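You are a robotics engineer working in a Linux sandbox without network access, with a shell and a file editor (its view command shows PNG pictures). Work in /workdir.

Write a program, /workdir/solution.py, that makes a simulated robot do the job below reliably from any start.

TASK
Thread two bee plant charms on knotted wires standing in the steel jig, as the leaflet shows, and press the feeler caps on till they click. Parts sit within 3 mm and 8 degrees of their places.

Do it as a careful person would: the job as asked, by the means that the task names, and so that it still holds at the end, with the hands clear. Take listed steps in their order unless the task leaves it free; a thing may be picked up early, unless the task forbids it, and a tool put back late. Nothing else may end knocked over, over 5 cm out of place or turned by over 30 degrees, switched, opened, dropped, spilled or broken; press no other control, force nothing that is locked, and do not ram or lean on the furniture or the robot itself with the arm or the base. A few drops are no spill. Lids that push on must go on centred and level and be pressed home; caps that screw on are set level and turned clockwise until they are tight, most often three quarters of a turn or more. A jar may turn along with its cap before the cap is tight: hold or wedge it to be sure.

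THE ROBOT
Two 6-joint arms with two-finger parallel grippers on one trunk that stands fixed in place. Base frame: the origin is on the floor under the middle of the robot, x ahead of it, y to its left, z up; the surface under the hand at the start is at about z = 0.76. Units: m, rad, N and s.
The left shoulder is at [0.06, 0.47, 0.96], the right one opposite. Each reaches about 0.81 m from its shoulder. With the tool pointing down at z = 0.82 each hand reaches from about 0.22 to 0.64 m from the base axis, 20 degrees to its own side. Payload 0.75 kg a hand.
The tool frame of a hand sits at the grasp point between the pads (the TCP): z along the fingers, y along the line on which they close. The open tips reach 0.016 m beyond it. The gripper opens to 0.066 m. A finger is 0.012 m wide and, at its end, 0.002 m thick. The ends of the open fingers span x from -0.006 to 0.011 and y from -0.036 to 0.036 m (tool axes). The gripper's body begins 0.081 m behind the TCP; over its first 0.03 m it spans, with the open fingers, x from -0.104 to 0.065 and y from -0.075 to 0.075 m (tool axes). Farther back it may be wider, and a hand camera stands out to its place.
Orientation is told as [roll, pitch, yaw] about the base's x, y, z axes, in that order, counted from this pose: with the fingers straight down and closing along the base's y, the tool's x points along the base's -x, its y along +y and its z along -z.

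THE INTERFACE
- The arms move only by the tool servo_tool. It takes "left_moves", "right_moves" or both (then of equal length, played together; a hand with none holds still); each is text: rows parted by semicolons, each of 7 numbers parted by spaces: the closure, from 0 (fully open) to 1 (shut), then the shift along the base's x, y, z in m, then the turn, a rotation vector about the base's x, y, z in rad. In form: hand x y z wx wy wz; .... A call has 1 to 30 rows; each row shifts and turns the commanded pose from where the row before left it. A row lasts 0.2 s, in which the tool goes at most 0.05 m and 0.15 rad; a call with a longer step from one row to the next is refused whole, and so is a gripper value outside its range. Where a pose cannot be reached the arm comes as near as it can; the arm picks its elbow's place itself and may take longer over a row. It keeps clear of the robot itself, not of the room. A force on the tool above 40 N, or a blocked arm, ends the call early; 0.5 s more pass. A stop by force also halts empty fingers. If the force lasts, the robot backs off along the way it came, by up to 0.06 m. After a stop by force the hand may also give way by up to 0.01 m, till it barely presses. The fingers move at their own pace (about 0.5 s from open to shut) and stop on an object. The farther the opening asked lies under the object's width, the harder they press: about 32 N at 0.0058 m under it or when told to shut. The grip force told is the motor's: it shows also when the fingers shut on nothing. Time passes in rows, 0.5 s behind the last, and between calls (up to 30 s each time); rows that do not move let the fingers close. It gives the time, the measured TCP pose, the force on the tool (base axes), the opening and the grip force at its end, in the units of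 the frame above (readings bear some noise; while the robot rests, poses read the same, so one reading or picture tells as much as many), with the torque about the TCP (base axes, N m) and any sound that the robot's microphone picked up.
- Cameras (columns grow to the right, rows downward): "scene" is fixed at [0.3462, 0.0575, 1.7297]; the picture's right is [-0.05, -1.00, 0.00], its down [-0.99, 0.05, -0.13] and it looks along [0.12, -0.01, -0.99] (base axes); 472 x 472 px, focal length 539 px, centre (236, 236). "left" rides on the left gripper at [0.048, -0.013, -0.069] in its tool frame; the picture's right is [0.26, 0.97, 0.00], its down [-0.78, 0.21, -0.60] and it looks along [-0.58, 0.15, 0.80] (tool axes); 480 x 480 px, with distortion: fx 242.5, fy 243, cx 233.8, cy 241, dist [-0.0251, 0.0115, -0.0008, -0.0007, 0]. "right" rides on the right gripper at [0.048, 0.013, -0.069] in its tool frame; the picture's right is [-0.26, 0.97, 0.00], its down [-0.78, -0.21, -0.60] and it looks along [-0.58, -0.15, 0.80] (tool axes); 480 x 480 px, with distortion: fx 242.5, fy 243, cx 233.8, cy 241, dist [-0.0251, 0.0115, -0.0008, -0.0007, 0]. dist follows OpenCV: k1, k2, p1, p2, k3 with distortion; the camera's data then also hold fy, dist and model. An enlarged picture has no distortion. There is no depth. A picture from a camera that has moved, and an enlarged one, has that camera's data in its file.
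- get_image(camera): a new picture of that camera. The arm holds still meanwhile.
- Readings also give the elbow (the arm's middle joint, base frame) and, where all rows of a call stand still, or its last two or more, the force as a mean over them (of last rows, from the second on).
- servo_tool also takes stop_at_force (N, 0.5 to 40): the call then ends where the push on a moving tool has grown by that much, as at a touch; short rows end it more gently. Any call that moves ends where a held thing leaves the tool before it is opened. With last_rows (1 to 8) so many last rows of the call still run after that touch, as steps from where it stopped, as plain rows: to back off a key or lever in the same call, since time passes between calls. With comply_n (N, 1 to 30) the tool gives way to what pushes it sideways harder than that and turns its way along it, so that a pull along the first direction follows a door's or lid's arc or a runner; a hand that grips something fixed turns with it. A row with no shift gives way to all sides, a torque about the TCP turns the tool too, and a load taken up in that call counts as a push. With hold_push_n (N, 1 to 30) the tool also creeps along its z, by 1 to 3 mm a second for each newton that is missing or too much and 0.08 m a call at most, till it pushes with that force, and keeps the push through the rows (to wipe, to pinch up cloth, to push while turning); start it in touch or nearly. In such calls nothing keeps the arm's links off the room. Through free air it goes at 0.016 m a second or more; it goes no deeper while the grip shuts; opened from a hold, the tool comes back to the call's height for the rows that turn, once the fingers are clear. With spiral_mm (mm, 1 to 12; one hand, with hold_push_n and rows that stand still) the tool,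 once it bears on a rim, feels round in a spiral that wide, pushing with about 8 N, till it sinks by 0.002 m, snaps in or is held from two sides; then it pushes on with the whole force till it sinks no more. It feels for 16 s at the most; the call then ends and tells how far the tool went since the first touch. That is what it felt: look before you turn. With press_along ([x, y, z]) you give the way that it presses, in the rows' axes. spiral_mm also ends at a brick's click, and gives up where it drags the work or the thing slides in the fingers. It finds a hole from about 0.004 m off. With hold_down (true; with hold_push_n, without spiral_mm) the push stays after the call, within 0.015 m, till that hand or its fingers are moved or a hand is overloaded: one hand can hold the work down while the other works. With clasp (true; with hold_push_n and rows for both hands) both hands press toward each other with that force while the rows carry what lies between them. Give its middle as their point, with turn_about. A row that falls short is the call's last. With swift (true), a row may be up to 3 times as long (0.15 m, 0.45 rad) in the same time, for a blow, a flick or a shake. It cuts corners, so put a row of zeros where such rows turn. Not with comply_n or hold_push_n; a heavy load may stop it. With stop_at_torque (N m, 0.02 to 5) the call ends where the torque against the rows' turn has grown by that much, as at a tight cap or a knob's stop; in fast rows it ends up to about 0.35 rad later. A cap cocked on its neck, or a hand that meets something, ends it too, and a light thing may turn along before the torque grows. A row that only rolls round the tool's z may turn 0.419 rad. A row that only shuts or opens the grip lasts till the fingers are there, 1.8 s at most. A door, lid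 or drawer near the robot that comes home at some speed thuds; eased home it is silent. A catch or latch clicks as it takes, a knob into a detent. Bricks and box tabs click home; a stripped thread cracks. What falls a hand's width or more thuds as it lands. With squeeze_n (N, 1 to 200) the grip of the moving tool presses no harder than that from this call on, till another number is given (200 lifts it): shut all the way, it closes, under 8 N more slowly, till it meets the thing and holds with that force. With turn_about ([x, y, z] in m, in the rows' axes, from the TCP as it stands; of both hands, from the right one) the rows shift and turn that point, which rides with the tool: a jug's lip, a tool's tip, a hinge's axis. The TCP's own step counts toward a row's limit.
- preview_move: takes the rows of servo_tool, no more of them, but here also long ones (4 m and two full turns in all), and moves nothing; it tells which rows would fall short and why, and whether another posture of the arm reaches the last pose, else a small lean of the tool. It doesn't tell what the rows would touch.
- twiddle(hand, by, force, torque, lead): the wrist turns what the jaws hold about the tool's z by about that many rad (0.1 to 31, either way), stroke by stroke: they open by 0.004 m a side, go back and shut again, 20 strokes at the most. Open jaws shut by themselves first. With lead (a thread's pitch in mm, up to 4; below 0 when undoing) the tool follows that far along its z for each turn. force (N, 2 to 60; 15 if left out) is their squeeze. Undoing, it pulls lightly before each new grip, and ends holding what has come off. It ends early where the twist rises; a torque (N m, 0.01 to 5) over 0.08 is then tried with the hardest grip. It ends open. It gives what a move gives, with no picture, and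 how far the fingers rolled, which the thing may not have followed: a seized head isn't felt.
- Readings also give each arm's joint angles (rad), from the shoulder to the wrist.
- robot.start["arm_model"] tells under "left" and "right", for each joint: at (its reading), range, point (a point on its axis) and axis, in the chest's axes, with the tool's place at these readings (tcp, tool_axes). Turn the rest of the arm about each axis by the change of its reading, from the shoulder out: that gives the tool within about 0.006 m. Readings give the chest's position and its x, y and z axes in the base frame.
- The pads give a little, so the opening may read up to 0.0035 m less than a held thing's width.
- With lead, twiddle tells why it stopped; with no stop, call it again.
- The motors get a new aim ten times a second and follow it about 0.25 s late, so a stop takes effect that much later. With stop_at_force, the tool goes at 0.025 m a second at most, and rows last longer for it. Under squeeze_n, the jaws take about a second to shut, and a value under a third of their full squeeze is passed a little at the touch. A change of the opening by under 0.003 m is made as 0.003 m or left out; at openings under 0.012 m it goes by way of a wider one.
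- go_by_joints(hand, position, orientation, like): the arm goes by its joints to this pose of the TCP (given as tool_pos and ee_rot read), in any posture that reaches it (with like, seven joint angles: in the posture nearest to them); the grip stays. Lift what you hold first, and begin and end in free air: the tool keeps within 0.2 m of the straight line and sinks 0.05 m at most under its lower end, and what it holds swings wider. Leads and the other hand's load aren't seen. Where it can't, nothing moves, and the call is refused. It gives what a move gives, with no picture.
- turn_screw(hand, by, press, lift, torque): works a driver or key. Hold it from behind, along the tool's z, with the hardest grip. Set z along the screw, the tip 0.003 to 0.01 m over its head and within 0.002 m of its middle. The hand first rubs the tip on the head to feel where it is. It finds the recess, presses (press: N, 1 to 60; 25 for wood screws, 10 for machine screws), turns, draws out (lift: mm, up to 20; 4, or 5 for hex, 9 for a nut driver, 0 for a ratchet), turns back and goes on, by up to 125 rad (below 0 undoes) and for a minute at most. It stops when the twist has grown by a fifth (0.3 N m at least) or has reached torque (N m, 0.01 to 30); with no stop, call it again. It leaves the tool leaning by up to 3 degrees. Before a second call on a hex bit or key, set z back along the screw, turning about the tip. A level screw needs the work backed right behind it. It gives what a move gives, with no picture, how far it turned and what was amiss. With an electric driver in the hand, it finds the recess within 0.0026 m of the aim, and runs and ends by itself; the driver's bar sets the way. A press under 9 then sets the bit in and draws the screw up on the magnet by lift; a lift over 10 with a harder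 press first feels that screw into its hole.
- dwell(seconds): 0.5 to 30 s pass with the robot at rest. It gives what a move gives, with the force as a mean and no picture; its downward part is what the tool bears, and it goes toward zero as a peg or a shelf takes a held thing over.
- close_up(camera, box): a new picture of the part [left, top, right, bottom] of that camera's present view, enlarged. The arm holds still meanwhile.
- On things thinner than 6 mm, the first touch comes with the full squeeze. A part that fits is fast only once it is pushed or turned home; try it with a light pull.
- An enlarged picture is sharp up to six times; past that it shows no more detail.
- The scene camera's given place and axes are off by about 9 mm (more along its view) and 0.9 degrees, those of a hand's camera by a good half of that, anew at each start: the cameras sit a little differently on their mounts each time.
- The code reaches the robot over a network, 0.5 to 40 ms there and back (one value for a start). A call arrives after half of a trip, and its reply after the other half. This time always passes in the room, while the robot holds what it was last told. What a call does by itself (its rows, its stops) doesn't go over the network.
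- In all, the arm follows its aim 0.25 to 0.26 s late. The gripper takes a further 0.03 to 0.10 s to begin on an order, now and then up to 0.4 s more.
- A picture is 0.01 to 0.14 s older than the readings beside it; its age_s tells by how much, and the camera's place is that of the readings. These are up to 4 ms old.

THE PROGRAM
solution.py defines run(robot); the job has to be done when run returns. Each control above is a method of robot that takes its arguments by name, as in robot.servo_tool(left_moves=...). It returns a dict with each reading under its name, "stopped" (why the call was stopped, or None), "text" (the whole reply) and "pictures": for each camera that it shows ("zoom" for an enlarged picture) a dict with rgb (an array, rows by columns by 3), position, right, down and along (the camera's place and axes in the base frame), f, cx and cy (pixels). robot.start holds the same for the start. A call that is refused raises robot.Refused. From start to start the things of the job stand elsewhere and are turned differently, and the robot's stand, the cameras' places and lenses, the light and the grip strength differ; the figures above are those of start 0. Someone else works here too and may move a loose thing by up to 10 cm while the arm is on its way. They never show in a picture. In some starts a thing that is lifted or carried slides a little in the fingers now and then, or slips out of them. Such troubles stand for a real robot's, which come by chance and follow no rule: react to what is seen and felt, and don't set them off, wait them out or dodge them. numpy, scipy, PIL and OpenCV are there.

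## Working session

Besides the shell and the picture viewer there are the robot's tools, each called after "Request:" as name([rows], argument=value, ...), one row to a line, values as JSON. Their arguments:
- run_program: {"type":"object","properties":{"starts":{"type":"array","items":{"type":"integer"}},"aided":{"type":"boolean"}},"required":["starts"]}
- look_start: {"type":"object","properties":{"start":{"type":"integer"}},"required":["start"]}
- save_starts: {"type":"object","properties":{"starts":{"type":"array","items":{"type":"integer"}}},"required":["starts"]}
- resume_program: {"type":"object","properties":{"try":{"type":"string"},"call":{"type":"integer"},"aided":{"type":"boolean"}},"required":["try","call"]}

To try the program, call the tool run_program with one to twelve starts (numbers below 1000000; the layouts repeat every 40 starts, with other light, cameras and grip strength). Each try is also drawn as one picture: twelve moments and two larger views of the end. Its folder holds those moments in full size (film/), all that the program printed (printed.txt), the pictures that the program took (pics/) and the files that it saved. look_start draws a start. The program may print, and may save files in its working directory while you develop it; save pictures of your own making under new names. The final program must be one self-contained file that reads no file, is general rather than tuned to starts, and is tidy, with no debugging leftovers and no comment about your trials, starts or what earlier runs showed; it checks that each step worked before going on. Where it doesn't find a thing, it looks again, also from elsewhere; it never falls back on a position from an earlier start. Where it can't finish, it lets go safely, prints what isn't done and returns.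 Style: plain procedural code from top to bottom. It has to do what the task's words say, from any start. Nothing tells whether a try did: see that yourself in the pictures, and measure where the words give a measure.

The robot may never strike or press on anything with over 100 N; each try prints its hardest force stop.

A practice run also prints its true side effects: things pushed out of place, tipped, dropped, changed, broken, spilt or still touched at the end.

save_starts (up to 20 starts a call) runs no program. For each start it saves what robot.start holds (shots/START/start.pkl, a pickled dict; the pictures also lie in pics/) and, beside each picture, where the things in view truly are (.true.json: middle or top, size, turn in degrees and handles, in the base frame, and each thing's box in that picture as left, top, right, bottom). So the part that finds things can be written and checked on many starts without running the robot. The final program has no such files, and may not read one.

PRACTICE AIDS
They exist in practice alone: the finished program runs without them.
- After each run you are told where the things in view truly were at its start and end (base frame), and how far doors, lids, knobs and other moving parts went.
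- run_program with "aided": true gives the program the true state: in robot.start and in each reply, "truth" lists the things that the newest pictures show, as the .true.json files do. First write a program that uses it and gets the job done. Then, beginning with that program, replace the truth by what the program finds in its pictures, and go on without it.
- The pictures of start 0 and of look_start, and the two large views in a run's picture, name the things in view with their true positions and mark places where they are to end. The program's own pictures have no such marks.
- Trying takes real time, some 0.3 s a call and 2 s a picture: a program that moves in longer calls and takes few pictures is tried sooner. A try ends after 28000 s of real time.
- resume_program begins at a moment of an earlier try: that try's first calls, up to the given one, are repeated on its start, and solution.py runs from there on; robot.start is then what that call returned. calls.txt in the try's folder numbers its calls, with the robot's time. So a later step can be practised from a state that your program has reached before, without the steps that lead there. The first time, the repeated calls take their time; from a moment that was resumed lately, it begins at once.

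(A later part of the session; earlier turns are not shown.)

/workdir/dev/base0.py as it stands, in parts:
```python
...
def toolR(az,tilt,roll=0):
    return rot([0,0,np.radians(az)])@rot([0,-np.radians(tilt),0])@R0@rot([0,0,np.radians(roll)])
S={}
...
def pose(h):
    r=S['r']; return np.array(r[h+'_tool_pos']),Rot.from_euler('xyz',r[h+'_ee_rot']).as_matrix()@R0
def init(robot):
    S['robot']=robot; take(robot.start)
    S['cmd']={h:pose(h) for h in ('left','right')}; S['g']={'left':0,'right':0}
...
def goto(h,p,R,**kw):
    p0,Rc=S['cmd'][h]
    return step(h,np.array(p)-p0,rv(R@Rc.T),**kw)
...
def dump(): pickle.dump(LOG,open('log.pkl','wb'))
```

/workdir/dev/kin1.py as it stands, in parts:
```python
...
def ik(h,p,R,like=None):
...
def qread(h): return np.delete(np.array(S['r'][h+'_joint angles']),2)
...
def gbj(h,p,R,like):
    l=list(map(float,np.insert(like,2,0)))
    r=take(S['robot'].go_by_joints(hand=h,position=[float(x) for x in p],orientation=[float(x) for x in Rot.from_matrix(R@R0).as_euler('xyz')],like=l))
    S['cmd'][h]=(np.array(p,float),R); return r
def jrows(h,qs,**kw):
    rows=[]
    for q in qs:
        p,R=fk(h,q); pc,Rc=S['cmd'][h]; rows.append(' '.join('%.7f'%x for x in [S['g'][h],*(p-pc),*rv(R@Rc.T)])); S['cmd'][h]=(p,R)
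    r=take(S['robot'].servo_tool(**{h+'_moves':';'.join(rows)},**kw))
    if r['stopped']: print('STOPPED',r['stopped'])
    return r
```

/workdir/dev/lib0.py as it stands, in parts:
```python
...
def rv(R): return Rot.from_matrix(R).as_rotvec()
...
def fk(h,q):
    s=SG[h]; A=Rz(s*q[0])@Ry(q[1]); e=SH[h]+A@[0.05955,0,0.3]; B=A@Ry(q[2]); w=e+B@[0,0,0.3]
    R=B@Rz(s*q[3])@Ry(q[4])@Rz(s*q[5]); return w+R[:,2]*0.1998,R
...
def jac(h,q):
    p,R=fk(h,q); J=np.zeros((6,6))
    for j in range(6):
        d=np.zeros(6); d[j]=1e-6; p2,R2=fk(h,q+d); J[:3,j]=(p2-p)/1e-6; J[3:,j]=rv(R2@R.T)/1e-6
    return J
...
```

Request:
run_program(starts=[0])

```text
start 0: the program ran to its end; ended at 156 s after 186 calls; force stops 0; side effects: none; picture: runs/011_start0/film.png
truly, at the start (base frame, m): knotted twin wire middle [0.548, 0.146, 0.832], turned -90.0 degrees; tail bead middle [0.445, 0.155, 0.78], turned -90.0 degrees; striped body bead middle [0.553, -0.17, 0.771], turned -106.0 degrees; collar bead middle [0.445, 0.205, 0.779], turned -90.0 degrees; eyelet with wings middle [0.421, -0.001, 0.778], turned -169.0 degrees; eyed head bead middle [0.355, 0.081, 0.766], turned -43.0 degrees; knotted twin wire middle [0.548, -0.046, 0.832], turned -90.0 degrees; tail bead middle [0.445, -0.055, 0.78], turned -90.0 degrees; striped body bead middle [0.493, 0.274, 0.771], turned 19.0 degrees; collar bead middle [0.445, -0.105, 0.779], turned -90.0 degrees; eyelet with wings middle [0.59, 0.099, 0.766], turned -70.0 degrees; eyed head bead middle [0.367, 0.092, 0.766], turned 104.0 degrees; feeler cap middle [0.349, 0.015, 0.764], turned 159.0 degrees; feeler cap middle [0.372, -0.019, 0.764], turned -105.0 degrees; threading jig middle [0.505, 0.05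, 0.784], turned -90.0 degrees; pin board middle [0.495, 0.05, 0.777], turned -90.0 degrees
truly, at the end (base frame, m): knotted twin wire middle [0.548, 0.146, 0.832], turned -90.0 degrees; tail bead middle [0.445, 0.155, 0.78], turned -90.0 degrees; striped body bead middle [0.553, -0.17, 0.771], turned -106.0 degrees; collar bead middle [0.445, 0.205, 0.779], turned -90.0 degrees; eyelet with wings middle [0.421, -0.001, 0.778], turned -169.0 degrees; eyed head bead middle [0.355, 0.081, 0.766], turned -43.0 degrees; tail bead middle [0.445, -0.055, 0.78], turned -90.0 degrees; striped body bead middle [0.493, 0.274, 0.771], turned 19.0 degrees; collar bead middle [0.445, -0.105, 0.779], turned -90.0 degrees; eyelet with wings middle [0.59, 0.099, 0.766], turned -70.0 degrees; eyed head bead middle [0.367, 0.092, 0.766], turned 104.0 degrees; feeler cap middle [0.349, 0.015, 0.764], turned 159.0 degrees; feeler cap middle [0.372, -0.019, 0.764], turned -105.0 degrees; threading jig middle [0.505, 0.05, 0.784], turned -90.0 degrees; pin board middle [0.495, 0.05, 0.777], turned -90.0 degrees; bee charm leaflet middle [0.82, 0.09, 0.884], turned -90.0 degrees
```

```bash
cd /workdir/dev; cat > b3.py <<'E'
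from lib0 import *
import glob
f=sorted(glob.glob('../runs/011*/D.pkl'))[0]
q0,D=pickle.load(open(f,'rb')); h='left'
def qbest(h,q,p,R):
    p0,R1=fk(h,q); J=jac(h,q); W=np.r_[[1/0.12e-3]*3,[1/0.8e-3]*3]
    A=np.vstack([J*W[:,None],np.eye(6)/0.53e-3]); b=np.r_[np.r_[p-p0,rv(R@R1.T)]*W,np.zeros(6)]
    return q+np.linalg.lstsq(A,b,rcond=None)[0]
print(q0); p0=fk(h,q0)[0]
f=lambda v:' '.join('%5.1f'%x for x in v*1e3)
for i,(tag,qc,q,(p,R),t) in enumerate(D):
    if tag in('gw','gs','s0','s1','s2','sp5','gp5') and i%2: continue
    print('%4s'%tag,f(qc-q0),'|',f(qbest(h,q,p,R)-q0),'|',f(p-p0))
E
python b3.py
```

```text
[ 0.9332  0.6464  1.2725 -0.8286  0.8804  1.3691]
  g0   0.0   0.0   0.0   0.0   0.0   0.0 |  -2.3   7.3   1.1   8.3   2.2  -2.1 |  -0.4   1.6  -5.7
 gw6   6.0   0.0   0.0   0.0   0.0   0.0 |   3.0   9.0   1.4   8.5   3.2  -0.6 |  -2.7  -0.3  -6.8
 gw6   0.0   0.0   0.0   0.0   0.0   0.0 |   3.8  10.9   1.2   8.3   6.5  -8.1 |  -3.1   0.0  -7.9
 gw6   6.0   0.0   0.0   0.0   0.0   0.0 |   3.8  11.0   1.2   8.4   6.5  -8.0 |  -3.1   0.0  -8.0
 gw6   0.0   0.0   0.0   0.0   0.0   0.0 |   3.2  11.2   1.6   8.3   5.0  -8.0 |  -2.9   0.1  -8.2
 gw6   6.0   0.0   0.0   0.0   0.0   0.0 |   3.1  11.3   1.7   8.3   5.0  -8.0 |  -2.9   0.2  -8.3
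 gw6   0.0   0.0   0.0   0.0   0.0   0.0 |   2.5  11.4   1.8   8.1   4.5  -9.4 |  -2.7   0.4  -8.4
 gw6   6.0   0.0   0.0   0.0   0.0   0.0 |   2.7  11.6   3.3   4.6   2.2   0.9 |  -2.5   0.1  -8.7
 gw6   0.0   0.0   0.0   0.0   0.0   0.0 |   3.8  11.5   5.2   2.9  -0.6   3.2 |  -2.9  -0.5  -9.0
 gw6   6.0   0.0   0.0   0.0   0.0   0.0 |   3.6  11.7   5.3   2.9  -0.7   3.2 |  -2.8  -0.4  -9.2
 gw6   0.0   0.0   0.0   0.0   0.0   0.0 |   3.6  11.9   5.3   2.9  -0.7   3.3 |  -2.8  -0.4  -9.3
 gw6   6.0   0.0   0.0   0.0   0.0   0.0 |   3.8  12.0   5.8   2.8  -0.9   3.0 |  -3.0  -0.3  -9.6
 gw6   0.0   0.0   0.0   0.0   0.0   0.0 |   3.7  12.2   5.8   2.8  -0.4   3.2 |  -3.0  -0.2  -9.7
 gp5   0.0   0.0   0.0   0.0   1.0   0.0 |   3.4  12.5   6.5   2.4  -2.1   3.0 |  -3.0  -0.1  -9.9
 gp5   0.0   0.0   0.0   0.0   3.0   0.0 |   2.1  12.7  10.2   2.5  -4.5   2.9 |  -2.9   0.7 -11.3
 gp5   0.0   0.0   0.0   0.0   5.0   0.0 |   1.6  12.8  10.0   1.3   4.4   4.8 |  -2.7   2.6 -11.4
 gp5   0.0   0.0   0.0   0.0   7.0   0.0 |   1.4  12.7   9.7   1.3   4.5   5.2 |  -2.6   2.6 -11.3
 gp5   0.0   0.0   0.0   0.0   9.0   0.0 |   1.4  12.9   9.8   1.2   4.9   5.2 |  -2.6   2.7 -11.4
 gp5   0.0   0.0   0.0   0.0  11.0   0.0 |   1.1  13.1  10.3   8.7   7.6  -7.7 |  -3.6   3.3 -12.6
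 gp5   0.0   0.0   0.0   0.0  13.0   0.0 |   1.3  13.6   8.7   9.1   9.6  -7.4 |  -3.6   3.3 -12.5
 gp5   0.0   0.0   0.0   0.0  15.0   0.0 |   1.2  13.8   8.7   9.0   9.5  -7.4 |  -3.5   3.3 -12.6
 gp5   0.0   0.0   0.0   0.0  17.0   0.0 |   1.2  13.4   8.1   8.7  18.5  -7.6 |  -3.6   4.9 -12.3
 gp5   0.0   0.0   0.0   0.0  19.0   0.0 |   1.1  13.3   8.0   8.7  18.5  -7.6 |  -3.5   4.9 -12.2
 gp5   0.0   0.0   0.0   0.0  21.0   0.0 |   1.0  13.3   7.9   8.4  18.7  -5.8 |  -3.4   4.9 -12.1
 gp5   0.0   0.0   0.0   0.0  23.0   0.0 |   1.0  13.5   7.9   8.4  18.7  -5.7 |  -3.4   4.9 -12.2
  g0   0.0   0.0   0.0   0.0   0.0   0.0 |   0.8  13.7   8.2   2.6   7.5  -0.6 |  -2.4   3.1 -11.6
  gw   0.0   0.0   0.0   0.0   0.0   0.0 |   0.9  14.0   7.8   2.5   7.5  -0.6 |  -2.4   3.0 -11.6
  gw   1.0   0.0   0.0   0.0   0.0   0.0 |   0.7  14.6   6.9   2.6   7.2  -0.7 |  -2.3   3.0 -11.6
  gw   2.0   0.0   0.0   0.0   0.0   0.0 |   0.9  14.8   6.8   2.8   5.1  -0.7 |  -2.3   2.4 -11.7
  gw   3.0   0.0   0.0   0.0   0.0   0.0 |   1.0  14.8   6.8   2.8   4.5  -0.9 |  -2.3   2.3 -11.7
  gw   4.0   0.0   0.0   0.0   0.0   0.0 |   1.3  14.8   6.8   2.7   4.6  -0.8 |  -2.4   2.2 -11.7
  gw   5.0   0.0   0.0   0.0   0.0   0.0 |   1.7  14.9   6.9   2.7   4.4  -0.9 |  -2.6   2.0 -11.8
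  gw   6.0   0.0   0.0   0.0   0.0   0.0 |   2.8  14.8   6.7   3.0   4.5  -0.7 |  -3.1   1.4 -11.7
  gw   7.0   0.0   0.0   0.0   0.0   0.0 |   4.5  15.0   6.4   2.8   4.2  -0.8 |  -3.6   0.5 -11.7
  gw   8.0   0.0   0.0   0.0   0.0   0.0 |   5.8  14.9   6.2   2.6   4.2  -1.0 |  -4.0  -0.1 -11.5
  gw   9.0   0.0   0.0   0.0   0.0   0.0 |   6.1  14.9   6.2   2.4   2.2  -0.8 |  -4.1  -0.6 -11.5
  g0   0.0   0.0   0.0   0.0   0.0   0.0 |   4.0  15.0   6.8   2.5  -0.2  -0.8 |  -3.4   0.0 -11.7
  gs   0.0   2.0   0.0   0.0   0.0   0.0 |   2.4  14.8  11.0   1.5  -6.0   1.2 |  -3.2   0.5 -12.8
  gs   0.0   6.0   0.0   0.0   0.0   0.0 |   2.7  15.3   8.8   6.7   4.0  -2.0 |  -3.7   1.7 -13.2
  gs   0.0  10.0   0.0   0.0   0.0   0.0 |   2.6  17.5   6.7   6.6   4.3   1.0 |  -3.4   1.4 -13.7
  gs   0.0  14.0   0.0   0.0   0.0   0.0 |   1.8  19.8   6.7   4.7   1.5   5.2 |  -3.0   1.5 -14.6
  gs   0.0  18.0   0.0   0.0   0.0   0.0 |   2.2  25.4   6.3   4.8   1.0  -7.5 |  -3.2   1.3 -17.9
  gs   0.0  22.0   0.0   0.0   0.0   0.0 |   2.3  27.3   6.8   2.6  -4.1  -1.8 |  -3.1   0.6 -18.8
  gs   0.0  26.0   0.0   0.0   0.0   0.0 |   2.0  32.2  11.9  -0.3  -4.4  -0.9 |  -3.4   1.9 -23.2
  gs   0.0  30.0   0.0   0.0   0.0   0.0 |   2.2  37.0  10.6   1.6   0.6   4.8 |  -3.9   2.9 -25.8
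  gs   0.0  34.0   0.0   0.0   0.0   0.0 |   2.2  43.4   9.0   6.5   2.8  -2.0 |  -4.5   3.1 -29.7
  gs   0.0  38.0   0.0   0.0   0.0   0.0 |   1.9  44.0   8.1   4.2  -0.5   5.0 |  -3.9   2.5 -29.4
  g0   0.0   0.0   0.0   0.0   0.0   0.0 |   2.2  37.9   8.8   3.2   0.3   3.2 |  -3.8   2.4 -26.0
  g0   0.0   0.0   0.0   0.0   0.0   0.0 |   1.3  37.3   8.1   4.5   0.4   1.1 |  -3.4   2.6 -25.5
  s0  -0.5   0.6  -1.1   0.4   0.0  -0.9 |   1.3  36.3   6.9   4.7   0.7   1.2 |  -3.2   2.4 -24.6
  s0  -1.4   1.9  -3.4   1.2   0.0  -2.6 |   1.6  35.5   6.9   4.6   1.0   1.1 |  -3.4   2.3 -24.0
  s0  -2.4   3.1  -5.7   2.0   0.1  -4.4 |   0.5  34.5   6.5   4.7   1.1  -0.8 |  -2.8   2.6 -23.3
  s0  -3.3   4.4  -7.9   2.8   0.1  -6.1 |   0.1  33.6   5.5   4.5   1.2  -3.7 |  -2.5   2.7 -22.3
  s0  -4.2   5.6 -10.2   3.6   0.2  -7.9 |   0.1  33.2   1.4   6.7   2.3  -5.8 |  -1.9   1.8 -21.0
  s0  -5.2   6.9 -12.5   4.4   0.2  -9.6 |  -0.7  32.7  -0.0   8.7   2.3  -8.1 |  -1.8   1.9 -20.4
  s0  -6.1   8.2 -14.8   5.2   0.3 -11.4 |  -3.0  32.1  -3.9   8.6   2.2  -9.1 |  -0.1   2.0 -18.6
  s0  -7.0   9.5 -17.1   6.0   0.3 -13.1 |  -3.2  32.3  -5.3   9.3   2.8  -9.3 |   0.0   2.0 -18.3
  s0  -8.0  10.7 -19.4   6.8   0.4 -14.9 |  -4.5  32.7  -7.3   9.2   2.7 -11.2 |   0.9   2.1 -17.8
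  s0  -8.9  12.0 -21.8   7.6   0.5 -16.7 |  -4.8  32.2  -8.0   9.4   2.5 -11.1 |   1.2   2.0 -17.3
  s0  -9.8  13.3 -24.1   8.4   0.5 -18.4 |  -5.6  31.4  -9.5  11.2   2.9 -14.8 |   1.6   2.0 -16.4
  s0 -10.8  14.6 -26.4   9.3   0.6 -20.2 |  -7.7  31.8 -12.2  11.6   3.1 -15.9 |   2.5   2.6 -15.7
  g0   0.0   0.0   0.0   0.0   0.0   0.0 |  -2.7  31.5  -0.8   9.0   2.9  -3.7 |  -0.9   2.6 -19.3
  s1  -0.4  -0.8   1.5  -0.4  -0.7   0.4 |  -1.6  30.7   0.2   8.5   3.4  -3.8 |  -1.4   2.5 -19.3
  s1  -1.1  -2.5   4.6  -1.1  -2.1   1.1 |  -1.5  30.6   1.6   8.6   2.6  -4.0 |  -1.5   2.5 -19.7
  s1  -1.8  -4.2   7.6  -1.8  -3.5   1.8 |  -1.8  29.1   8.6   5.1   0.8  -0.3 |  -2.0   3.7 -21.0
  s1  -2.5  -5.9  10.6  -2.5  -4.9   2.5 |  -1.4  28.2  12.2   4.6   0.6   1.2 |  -2.6   4.2 -21.6
  s1  -3.2  -7.5  13.6  -3.2  -6.3   3.2 |  -1.6  27.6  12.7   4.4  -0.0   1.2 |  -2.6   4.3 -21.4
  s1  -3.9  -9.2  16.6  -3.9  -7.7   3.9 |  -1.5  27.3  15.2   4.4  -0.2   1.4 |  -3.0   4.7 -22.1
  s1  -4.6 -10.8  19.6  -4.6  -9.1   4.6 |  -1.7  25.8  20.3   4.3  -2.5   1.1 |  -3.5   5.3 -23.0
  s1  -5.3 -12.5  22.6  -5.3 -10.5   5.3 |  -1.9  25.2  22.5   2.4  -5.6   3.1 |  -3.5   5.3 -23.1
  s1  -6.0 -14.2  25.6  -6.0 -11.8   6.0 |  -3.4  24.0  27.2   1.4  -7.9   3.1 |  -3.3   6.4 -24.0
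  s1  -6.7 -15.8  28.5  -6.7 -13.2   6.7 |  -4.9  18.8  30.7   1.4  -7.8   3.4 |  -3.0   7.5 -22.2
  s1  -7.4 -17.4  31.5  -7.4 -14.6   7.4 |  -5.1  18.1  31.1   1.3  -9.4   3.3 |  -3.0   7.5 -21.8
  s1  -8.1 -19.1  34.4  -8.1 -16.0   8.1 |  -5.4  16.0  33.3   1.2 -10.9   3.3 |  -3.1   7.7 -21.3
  g0   0.0   0.0   0.0   0.0   0.0   0.0 |  -3.6  15.8  14.2   2.5  -0.5   2.8 |  -1.3   4.9 -14.9
  s2   0.0   0.4   0.4  -0.5  -0.5   0.7 |  -2.6  15.2  10.6   2.6   0.1   2.8 |  -1.2   3.7 -13.2
  s2   0.0   1.1   1.1  -1.4  -1.5   2.2 |  -1.6  15.7   9.7   2.4   0.4   2.9 |  -1.4   3.2 -13.0
  s2   0.0   1.9   1.9  -2.3  -2.5   3.6 |  -1.3  16.2   9.0   2.7   1.0   2.9 |  -1.7   3.2 -13.1
  s2   0.0   2.7   2.6  -3.2  -3.6   5.1 |  -1.1  16.4   8.8   2.7   0.9   3.0 |  -1.7   3.0 -13.2
  s2   0.0   3.4   3.3  -4.2  -4.6   6.5 |  -1.1  16.5   8.8   2.7   0.8   3.0 |  -1.7   3.0 -13.3
  s2   0.0   4.2   4.1  -5.1  -5.6   8.0 |  -0.9  16.5   8.8   2.8   0.8   3.0 |  -1.8   2.9 -13.3
  s2   0.0   5.0   4.8  -6.0  -6.6   9.4 |  -1.1  16.6   8.9   2.6  -0.4   3.0 |  -1.7   2.8 -13.4
  s2   0.0   5.8   5.5  -6.9  -7.6  10.9 |  -1.0  16.7   8.8   2.7  -0.5   3.0 |  -1.7   2.7 -13.4
  s2   0.0   6.6   6.2  -7.9  -8.6  12.3 |  -1.6  18.2   7.8   1.1  -4.9   7.9 |  -0.9   1.9 -13.6
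  s2   0.0   7.3   6.9  -8.8  -9.6  13.8 |  -1.3  18.6   8.0  -0.6  -4.8  10.2 |  -0.9   1.9 -13.8
  s2   0.0   8.1   7.6  -9.8 -10.6  15.2 |  -0.9  18.7   8.9  -0.3  -4.4  10.4 |  -1.5   2.1 -14.3
  s2   0.0   8.9   8.3 -10.7 -11.6  16.7 |  -0.8  18.6  10.1  -0.5  -4.8  10.2 |  -1.5   2.1 -14.6
  g0   0.0   0.0   0.0   0.0   0.0   0.0 |  -0.9  18.9  10.4   2.8  -0.7   1.2 |  -2.0   2.9 -15.3
 sp5   0.0   0.0   0.0   0.0   1.0   0.0 |  -0.8  19.3   8.7   3.1   0.7   1.4 |  -1.9   2.8 -15.0
 sp5   0.0   0.0   0.0   0.0   3.0   0.0 |  -0.8  19.1   8.7   3.1   0.7   1.3 |  -1.9   2.8 -14.9
 sp5   0.0   0.0   0.0   0.0   5.0   0.0 |  -0.7  18.9   8.5   4.6   2.2  -0.8 |  -2.1   3.0 -14.9
 sp5   0.0   0.0   0.0   0.0   7.0   0.0 |  -0.7  18.8   8.5   4.6   2.3  -0.9 |  -2.1   3.0 -14.8
 sp5   0.0   0.0   0.0   0.0   9.0   0.0 |  -0.8  18.7   8.6   4.6   2.4  -0.9 |  -2.1   3.1 -14.8
 sp5   0.0   0.0   0.0   0.0  11.0   0.0 |  -0.8  18.2   9.8   4.5   2.0  -0.7 |  -2.2   3.2 -14.9
 sp5   0.0   0.0   0.0   0.0  13.0   0.0 |  -0.9  18.1   9.6   4.5   9.4  -7.7 |  -2.3   4.6 -14.9
 sp5   0.0   0.0   0.0   0.0  15.0   0.0 |  -1.0  17.8   5.3   7.0  19.1  -7.5 |  -2.3   5.7 -13.6
 sp5   0.0   0.0   0.0   0.0  17.0   0.0 |  -1.1  18.1   4.0   7.1  18.9  -7.6 |  -2.2   5.6 -13.4
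 sp5   0.0   0.0   0.0   0.0  19.0   0.0 |  -0.8  18.1   3.6   7.1  20.2  -7.7 |  -2.2   5.6 -13.3
 sp5   0.0   0.0   0.0   0.0  21.0   0.0 |  -0.9  18.1   3.7   7.1  20.3  -7.7 |  -2.2   5.7 -13.3
 sp5   0.0   0.0   0.0   0.0  23.0   0.0 |  -1.2  17.4   5.1   6.9  18.8  -5.5 |  -2.2   5.7 -13.3
```

```bash
cd /workdir; cat > dev/e9.py <<'E'
def run(robot):
    init(robot)
    D=[]; h='left'
    p,R=np.array([0.505,0.06,0.93]),toolR(0,45); q0=ik(h,p,R,qread(h)); 
    goto('right',[0.3,-0.33,1.05],toolR(0,0))
    gbj(h,p+[0,0,0.05],R,q0); gbj(h,p,R,q0)
    def rec(tag,q): D.append((tag,q,qread(h),pose(h),S['r']['clock']))
    e=np.eye(6)
    tri=lambda n:list(range(n))+list(range(n,-1,-1))
    for i in tri(40):
        q=q0+e[5]*0.0008*i; jrows(h,[q]); rec('roll',q)
    for i in tri(50):
        q=ik(h,p-e[2,:3]*0.0004*i,R,q0); jrows(h,[q]); rec('z',q)
    for i in tri(40):
        q=q0+e[0]*0.0006*i; jrows(h,[q]); rec('waist',q)
    for i in tri(50):
        q=q0+e[1]*0.001*i; jrows(h,[q]); rec('sh',q)
    for i in tri(40):
        q=ik(h,p-e[1,:3]*0.0003*i,R,q0); jrows(h,[q]); rec('y',q)
    pickle.dump((q0,D),open('D.pkl','wb'))
E
cat dev/base0.py dev/kin1.py dev/e9.py > solution.py
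cat > dev/plot.py <<'E'
import numpy as np, cv2
COL=[(200,0,0),(0,0,220),(0,150,0),(0,140,200),(160,0,160),(90,90,90)]
def panel(series,title='',w=380,h=200,x=None):
    im=np.full((h,w,3),255,'uint8'); lo=min(np.min(s) for s in series); hi=max(np.max(s) for s in series); hi=max(hi,lo+1e-9)
    for k,s in enumerate(series):
        s=np.asarray(s,float); xx=np.arange(len(s)) if x is None else np.asarray(x,float); xx=(xx-xx.min())/(np.ptp(xx)+1e-12)*(w-50)+45
        pts=np.c_[xx,h-8-(s-lo)/(hi-lo)*(h-28)]
        if x is None: cv2.polylines(im,[np.int32(pts*16)],False,COL[k%6],1,cv2.LINE_AA,4)
        else:
            for q in pts: cv2.circle(im,tuple(np.int32(q)),1,COL[k%6],-1)
    for t,o in ((title,(50,12)),('%.1f'%hi,(0,24)),('%.1f'%lo,(0,h-5))): cv2.putText(im,t,o,0,0.4,(0,0,0),1,cv2.LINE_AA)
    cv2.rectangle(im,(0,0),(w-1,h-1),(180,180,180)); return im
def grid(rows,f='m.png'): cv2.imwrite(f,np.vstack([np.hstack(r) for r in rows]))
E
```

```text
(no output)
```

Request:
run_program(starts=[0])

```text
start 0: the program ran to its end; ended at 326 s after 448 calls; force stops 0; side effects: none; picture: runs/012_start0/film.png
truly, at the start (base frame, m): knotted twin wire middle [0.548, 0.146, 0.832], turned -90.0 degrees; tail bead middle [0.445, 0.155, 0.78], turned -90.0 degrees; striped body bead middle [0.553, -0.17, 0.771], turned -106.0 degrees; collar bead middle [0.445, 0.205, 0.779], turned -90.0 degrees; eyelet with wings middle [0.421, -0.001, 0.778], turned -169.0 degrees; eyed head bead middle [0.355, 0.081, 0.766], turned -43.0 degrees; knotted twin wire middle [0.548, -0.046, 0.832], turned -90.0 degrees; tail bead middle [0.445, -0.055, 0.78], turned -90.0 degrees; striped body bead middle [0.493, 0.274, 0.771], turned 19.0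 degrees; collar bead middle [0.445, -0.105, 0.779], turned -90.0 degrees; eyelet with wings middle [0.59, 0.099, 0.766], turned -70.0 degrees; eyed head bead middle [0.367, 0.092, 0.766], turned 104.0 degrees; feeler cap middle [0.349, 0.015, 0.764], turned 159.0 degrees; feeler cap middle [0.372, -0.019, 0.764], turned -105.0 degrees; threading jig middle [0.505, 0.05, 0.784], turned -90.0 degrees; pin board middle [0.495, 0.05, 0.777], turned -90.0 degrees
truly, at the end (base frame, m): knotted twin wire middle [0.548, 0.146, 0.832], turned -90.0 degrees; tail bead middle [0.445, 0.155, 0.78], turned -90.0 degrees; striped body bead middle [0.553, -0.17, 0.771], turned -106.0 degrees; collar bead middle [0.445, 0.205, 0.779], turned -90.0 degrees; eyelet with wings middle [0.421, -0.001, 0.778], turned -169.0 degrees; eyed head bead middle [0.355, 0.081, 0.766], turned -43.0 degrees; tail bead middle [0.445, -0.055, 0.78], turned -90.0 degrees; striped body bead middle [0.493, 0.274, 0.771], turned 19.0 degrees; collar bead middle [0.445, -0.105, 0.779], turned -90.0 degrees; eyelet with wings middle [0.59, 0.099, 0.766], turned -70.0 degrees; eyed head bead middle [0.367, 0.092, 0.766], turned 104.0 degrees; feeler cap middle [0.349, 0.015, 0.764], turned 159.0 degrees; feeler cap middle [0.372, -0.019, 0.764], turned -105.0 degrees; threading jig middle [0.505, 0.05, 0.784], turned -90.0 degrees; pin board middle [0.495, 0.05, 0.777], turned -90.0 degrees; bee charm leaflet middle [0.82, 0.09, 0.884], turned -90.0 degrees
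```

```bash
cd /workdir/dev; cat > b4.py <<'E'
from lib0 import *
from plot import *
import glob,sys
f=sorted(glob.glob('../runs/%s*/D.pkl'%sys.argv[1]))[0]
q0,D=pickle.load(open(f,'rb')); h='left'
def qbest(h,q,p,R):
    p0,R1=fk(h,q); J=jac(h,q); W=np.r_[[1/0.12e-3]*3,[1/0.8e-3]*3]
    A=np.vstack([J*W[:,None],np.eye(6)/0.53e-3]); b=np.r_[np.r_[p-p0,rv(R@R1.T)]*W,np.zeros(6)]
    return q+np.linalg.lstsq(A,b,rcond=None)[0]
rows=[]
for tag in dict.fromkeys(d[0] for d in D):
    d=[x for x in D if x[0]==tag]; C=np.array([x[1]-q0 for x in d])*1e3; Q=np.array([qbest(h,x[2],*x[3])-q0 for x in d])*1e3
    rows.append([panel([C[:,j],Q[:,j]],'%s j%d'%(tag,j),w=320) for j in range(6)])
grid(rows)
E
python b4.py 012
```

```text
(no output)
```

View /workdir/dev/m.png

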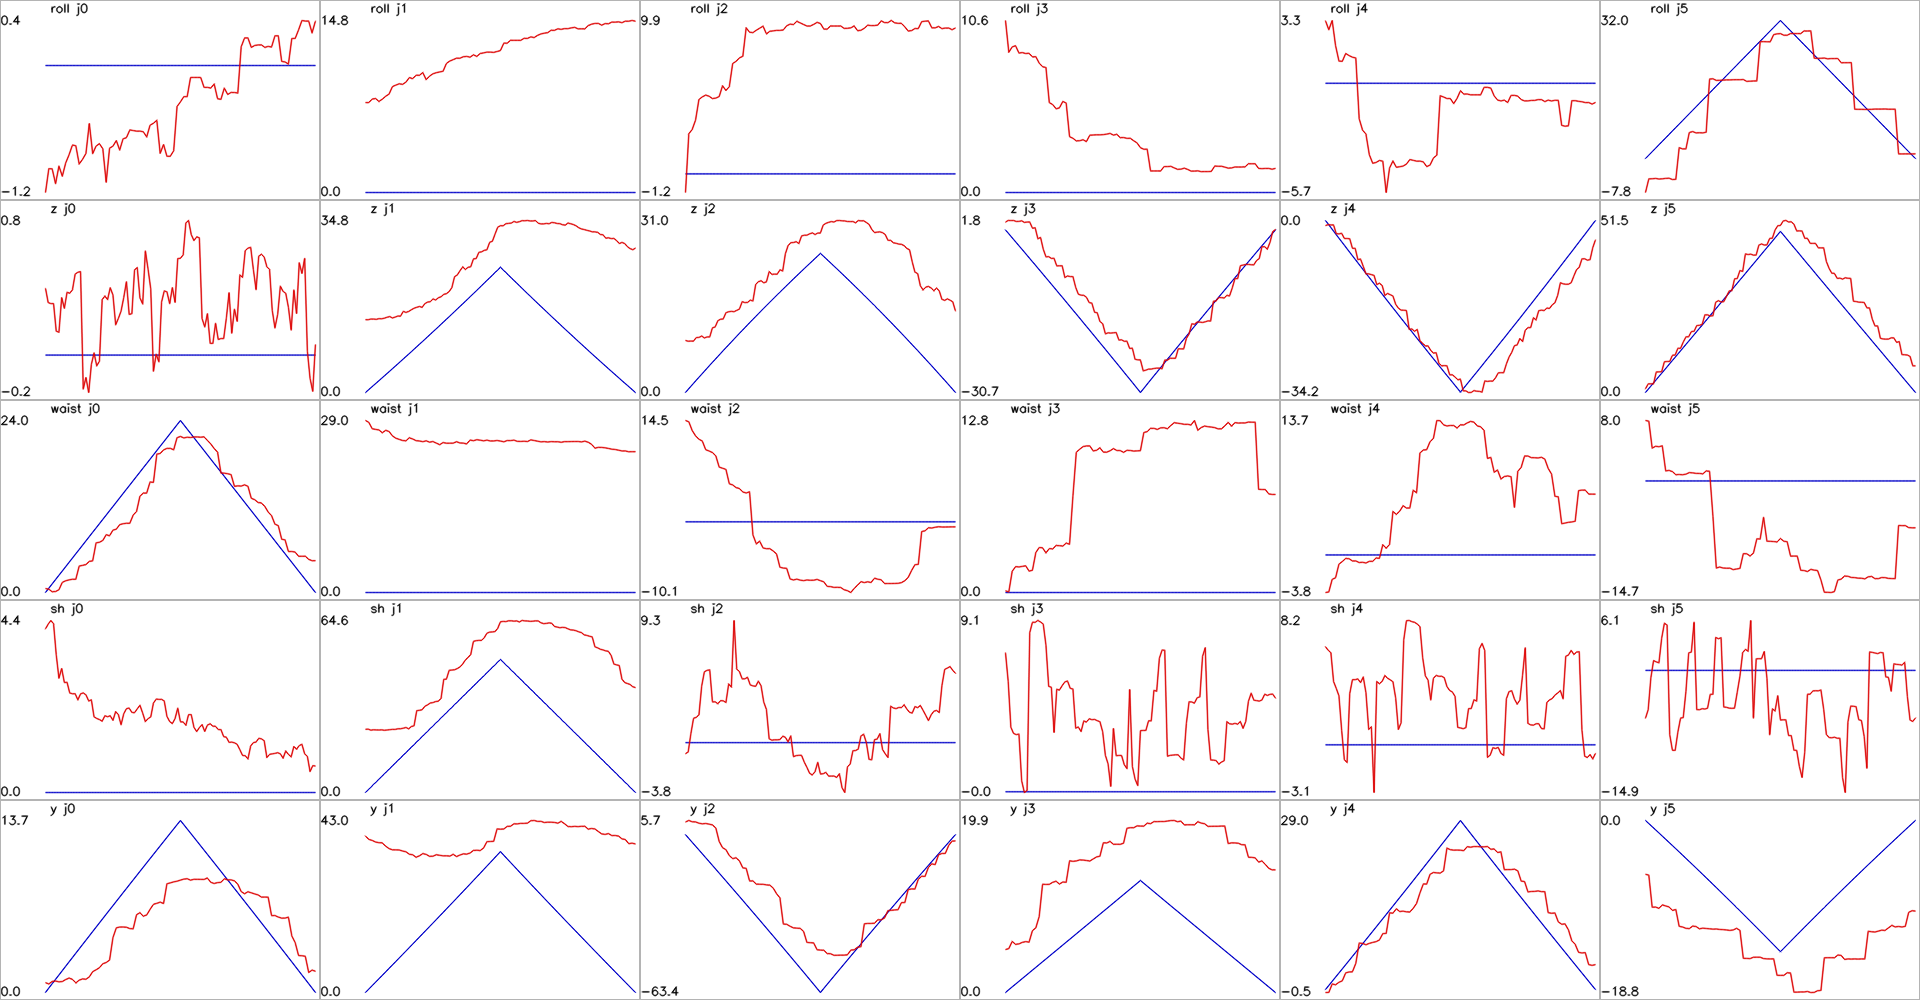

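```bash
cd /workdir/dev; python - <<'E'
import pickle,numpy as np
L=pickle.load(open('/workdir/runs/005_start0/log.pkl','rb'))
for n,c,b,p,r in L[:6]: print(n,c,b,{k:(v if k!='rgb' else v.shape) for k,v in p.items()})
E
head -30 ../runs/005_start0/calls.txt | cut -c1-150; cat e2.py | head -40
```

```text
f0 left None {'position': array([0.4566, 0.2031, 0.9247]), 'right': array([ 0.408 ,  0.8931, -0.1892]), 'down': array([0.2359, 0.0971, 0.967 ]), 'along': array([ 0.8819, -0.4392, -0.171 ]), 'f': 242.5, 'cx': 233.8, 'cy': 241.0, 'fy': 243.0, 'dist': array([-0.0251,  0.0115, -0.0008, -0.0007,  0.    ]), 'model': 'radial', 'age_s': 0.129, 'rgb': (480, 480, 3)}
wire_top left [np.float64(163.9369888513592), np.float64(126.06186506329965), np.float64(283.93698885135916), np.float64(246.06186506329965)] {'position': array([0.4571, 0.2028, 0.9247]), 'right': array([ 0.4082,  0.8931, -0.1889]), 'down': array([0.2353, 0.097 , 0.9671]), 'along': array([ 0.882 , -0.4393, -0.1705]), 'f': 964.8, 'cx': 279.3, 'cy': 458.9, 'age_s': 0.127, 'rgb': (480, 480, 3)}
wire_mid left [np.float64(181.74319117294516), np.float64(42.41189681886871), np.float64(301.74319117294516), np.float64(162.4118968188687)] {'position': array([0.4571, 0.2029, 0.9248]), 'right': array([ 0.4087,  0.8931, -0.1884]), 'down': array([0.2348, 0.0966, 0.9672]), 'along': array([ 0.882 , -0.4395, -0.1702]), 'f': 956.1, 'cx': 207.9, 'cy': 789.6, 'age_s': 0.134, 'rgb': (480, 480, 3)}
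wire_low left [np.float64(197.4659477011877), np.float64(0.0), np.float64(317.4659477011877), np.float64(120.0)] {'position': array([0.4571, 0.2029, 0.9248]), 'right': array([ 0.4087,  0.8931, -0.1884]), 'down': array([0.2348, 0.0966, 0.9672]), 'along': array([ 0.882 , -0.4395, -0.1702]), 'f': 954.1, 'cx': 144.7, 'cy': 957.3, 'age_s': 0.108, 'rgb': (480, 480, 3)}
f1 left None {'position': array([0.4092, 0.1575, 0.8796]), 'right': array([ 0.466 ,  0.8707, -0.1576]), 'down': array([ 0.3695, -0.0296,  0.9288]), 'along': array([ 0.8039, -0.491 , -0.3354]), 'f': 242.5, 'cx': 233.8, 'cy': 241.0, 'fy': 243.0, 'dist': array([-0.0251,  0.0115, -0.0008, -0.0007,  0.    ]), 'model': 'radial', 'age_s': 0.129, 'rgb': (480, 480, 3)}
jig1 left [np.float64(175.52640730336608), np.float64(126.81500173206874), np.float64(275.5264073033661), np.float64(226.81500173206874)] {'position': array([0.4095, 0.1573, 0.8796]), 'right': array([ 0.4661,  0.8706, -0.1573]), 'down': array([ 0.3696, -0.03  ,  0.9288]), 'along': array([ 0.8038, -0.491 , -0.3357]), 'f': 1158.9, 'cx': 279.5, 'cy': 547.3, 'age_s': 0.126, 'rgb': (480, 480, 3)}
1 2.5 s servo_tool
2 3.5 s servo_tool
3 3.5 s get_image
4 3.6 s close_up
5 3.7 s close_up
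6 3.9 s close_up
7 5.1 s servo_tool
8 6.5 s servo_tool
9 6.5 s get_image
10 6.6 s close_up
11 6.7 s close_up
12 8.2 s servo_tool
13 10.2 s servo_tool
14 10.2 s get_image
15 10.3 s close_up
16 10.5 s close_up
17 10.6 s close_up
18 12.1 s servo_tool
19 13.6 s servo_tool
20 13.6 s get_image
21 13.7 s close_up
22 15.3 s servo_tool
23 17.2 s servo_tool
24 18.3 s servo_tool
25 18.3 s get_image
26 18.4 s close_up
27 19.7 s servo_tool
28 19.7 s get_image
29 19.8 s close_up
30 20.0 s close_up
def campose(h):
    p,R=pose(h); s=1 if h=='left' else -1
    return dict(position=p+R@[0.048,-0.013*s,-0.069],right=R@unit([0.26*s,0.97,0]),down=R@unit([-0.78,0.21*s,-0.6]),along=R@unit([-0.58,0.15*s,0.8]),f=242.5,cx=233.8,cy=241)
def zoom(h,name,X,w=160):
    u=proj(campose(h),X); u=np.clip(u,w/2,480-w/2)
    return pic(h,name,[u[0]-w/2,u[1]-w/2,u[0]+w/2,u[1]+w/2])
def run(robot):
    init(robot)
    h='left'
    goto(h,[0.50,0.19,0.93],toolR(-35,45))
    goto(h,[0.535,0.16,0.91],toolR(-35,45)); pic(h,'f0')
    zoom(h,'wire_top',[0.548,0.146,0.88],120); zoom(h,'wire_mid',[0.548,0.146,0.835],120); zoom(h,'wire_low',[0.548,0.146,0.79],120)
    goto(h,[0.48,0.2,0.91],toolR(-35,45))
    goto(h,[0.48,0.11,0.85],toolR(-40,35)); pic(h,'f1')
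    zoom(h,'jig1',[0.505,0.085,0.798],100); zoom(h,'tail',[0.445,0.155,0.78],120)
    goto(h,[0.42,0.18,0.85],toolR(-40,35))
    goto(h,[0.42,0.19,0.80],toolR(-40,35)); pic(h,'f2')
    zoom(h,'tail2',[0.445,0.155,0.78],100); zoom(h,'collar',[0.445,0.205,0.78],100); zoom(h,'peg',[0.495,0.175,0.775],100)
    goto(h,[0.42,0.28,0.85],toolR(-40,35))
    goto(h,[0.48,0.285,0.79],toolR(-25,35)); pic(h,'f3')
    zoom(h,'body',[0.493,0.274,0.771],120)
    goto(h,[0.42,0.28,0.86],toolR(-40,35))
    goto(h,[0.35,0.11,0.86],toolR(-50,35))
    goto(h,[0.35,0.10,0.795],toolR(-50,35)); pic(h,'f4')
    zoom(h,'heads',[0.361,0.086,0.766],120)
    goto(h,[0.35,0.02,0.80],toolR(-55,35)); pic(h,'f5')
    zoom(h,'cap1',[0.349,0.015,0.764],120); zoom(h,'cap2',[0.372,-0.019,0.764],100); zoom(h,'wings',[0.421,-0.001,0.778],140)
    goto(h,[0.35,0.1,0.95],toolR(-50,35))
    goto(h,[0.55,0.12,0.97],toolR(-20,40)); pic(h,'f6')
    for i,y in enumerate((0.25,0.17,0.09,0.01,-0.07)):
        zoom(h,'leafA%d'%i,[0.745,y,0.81],100)
    dump()
```

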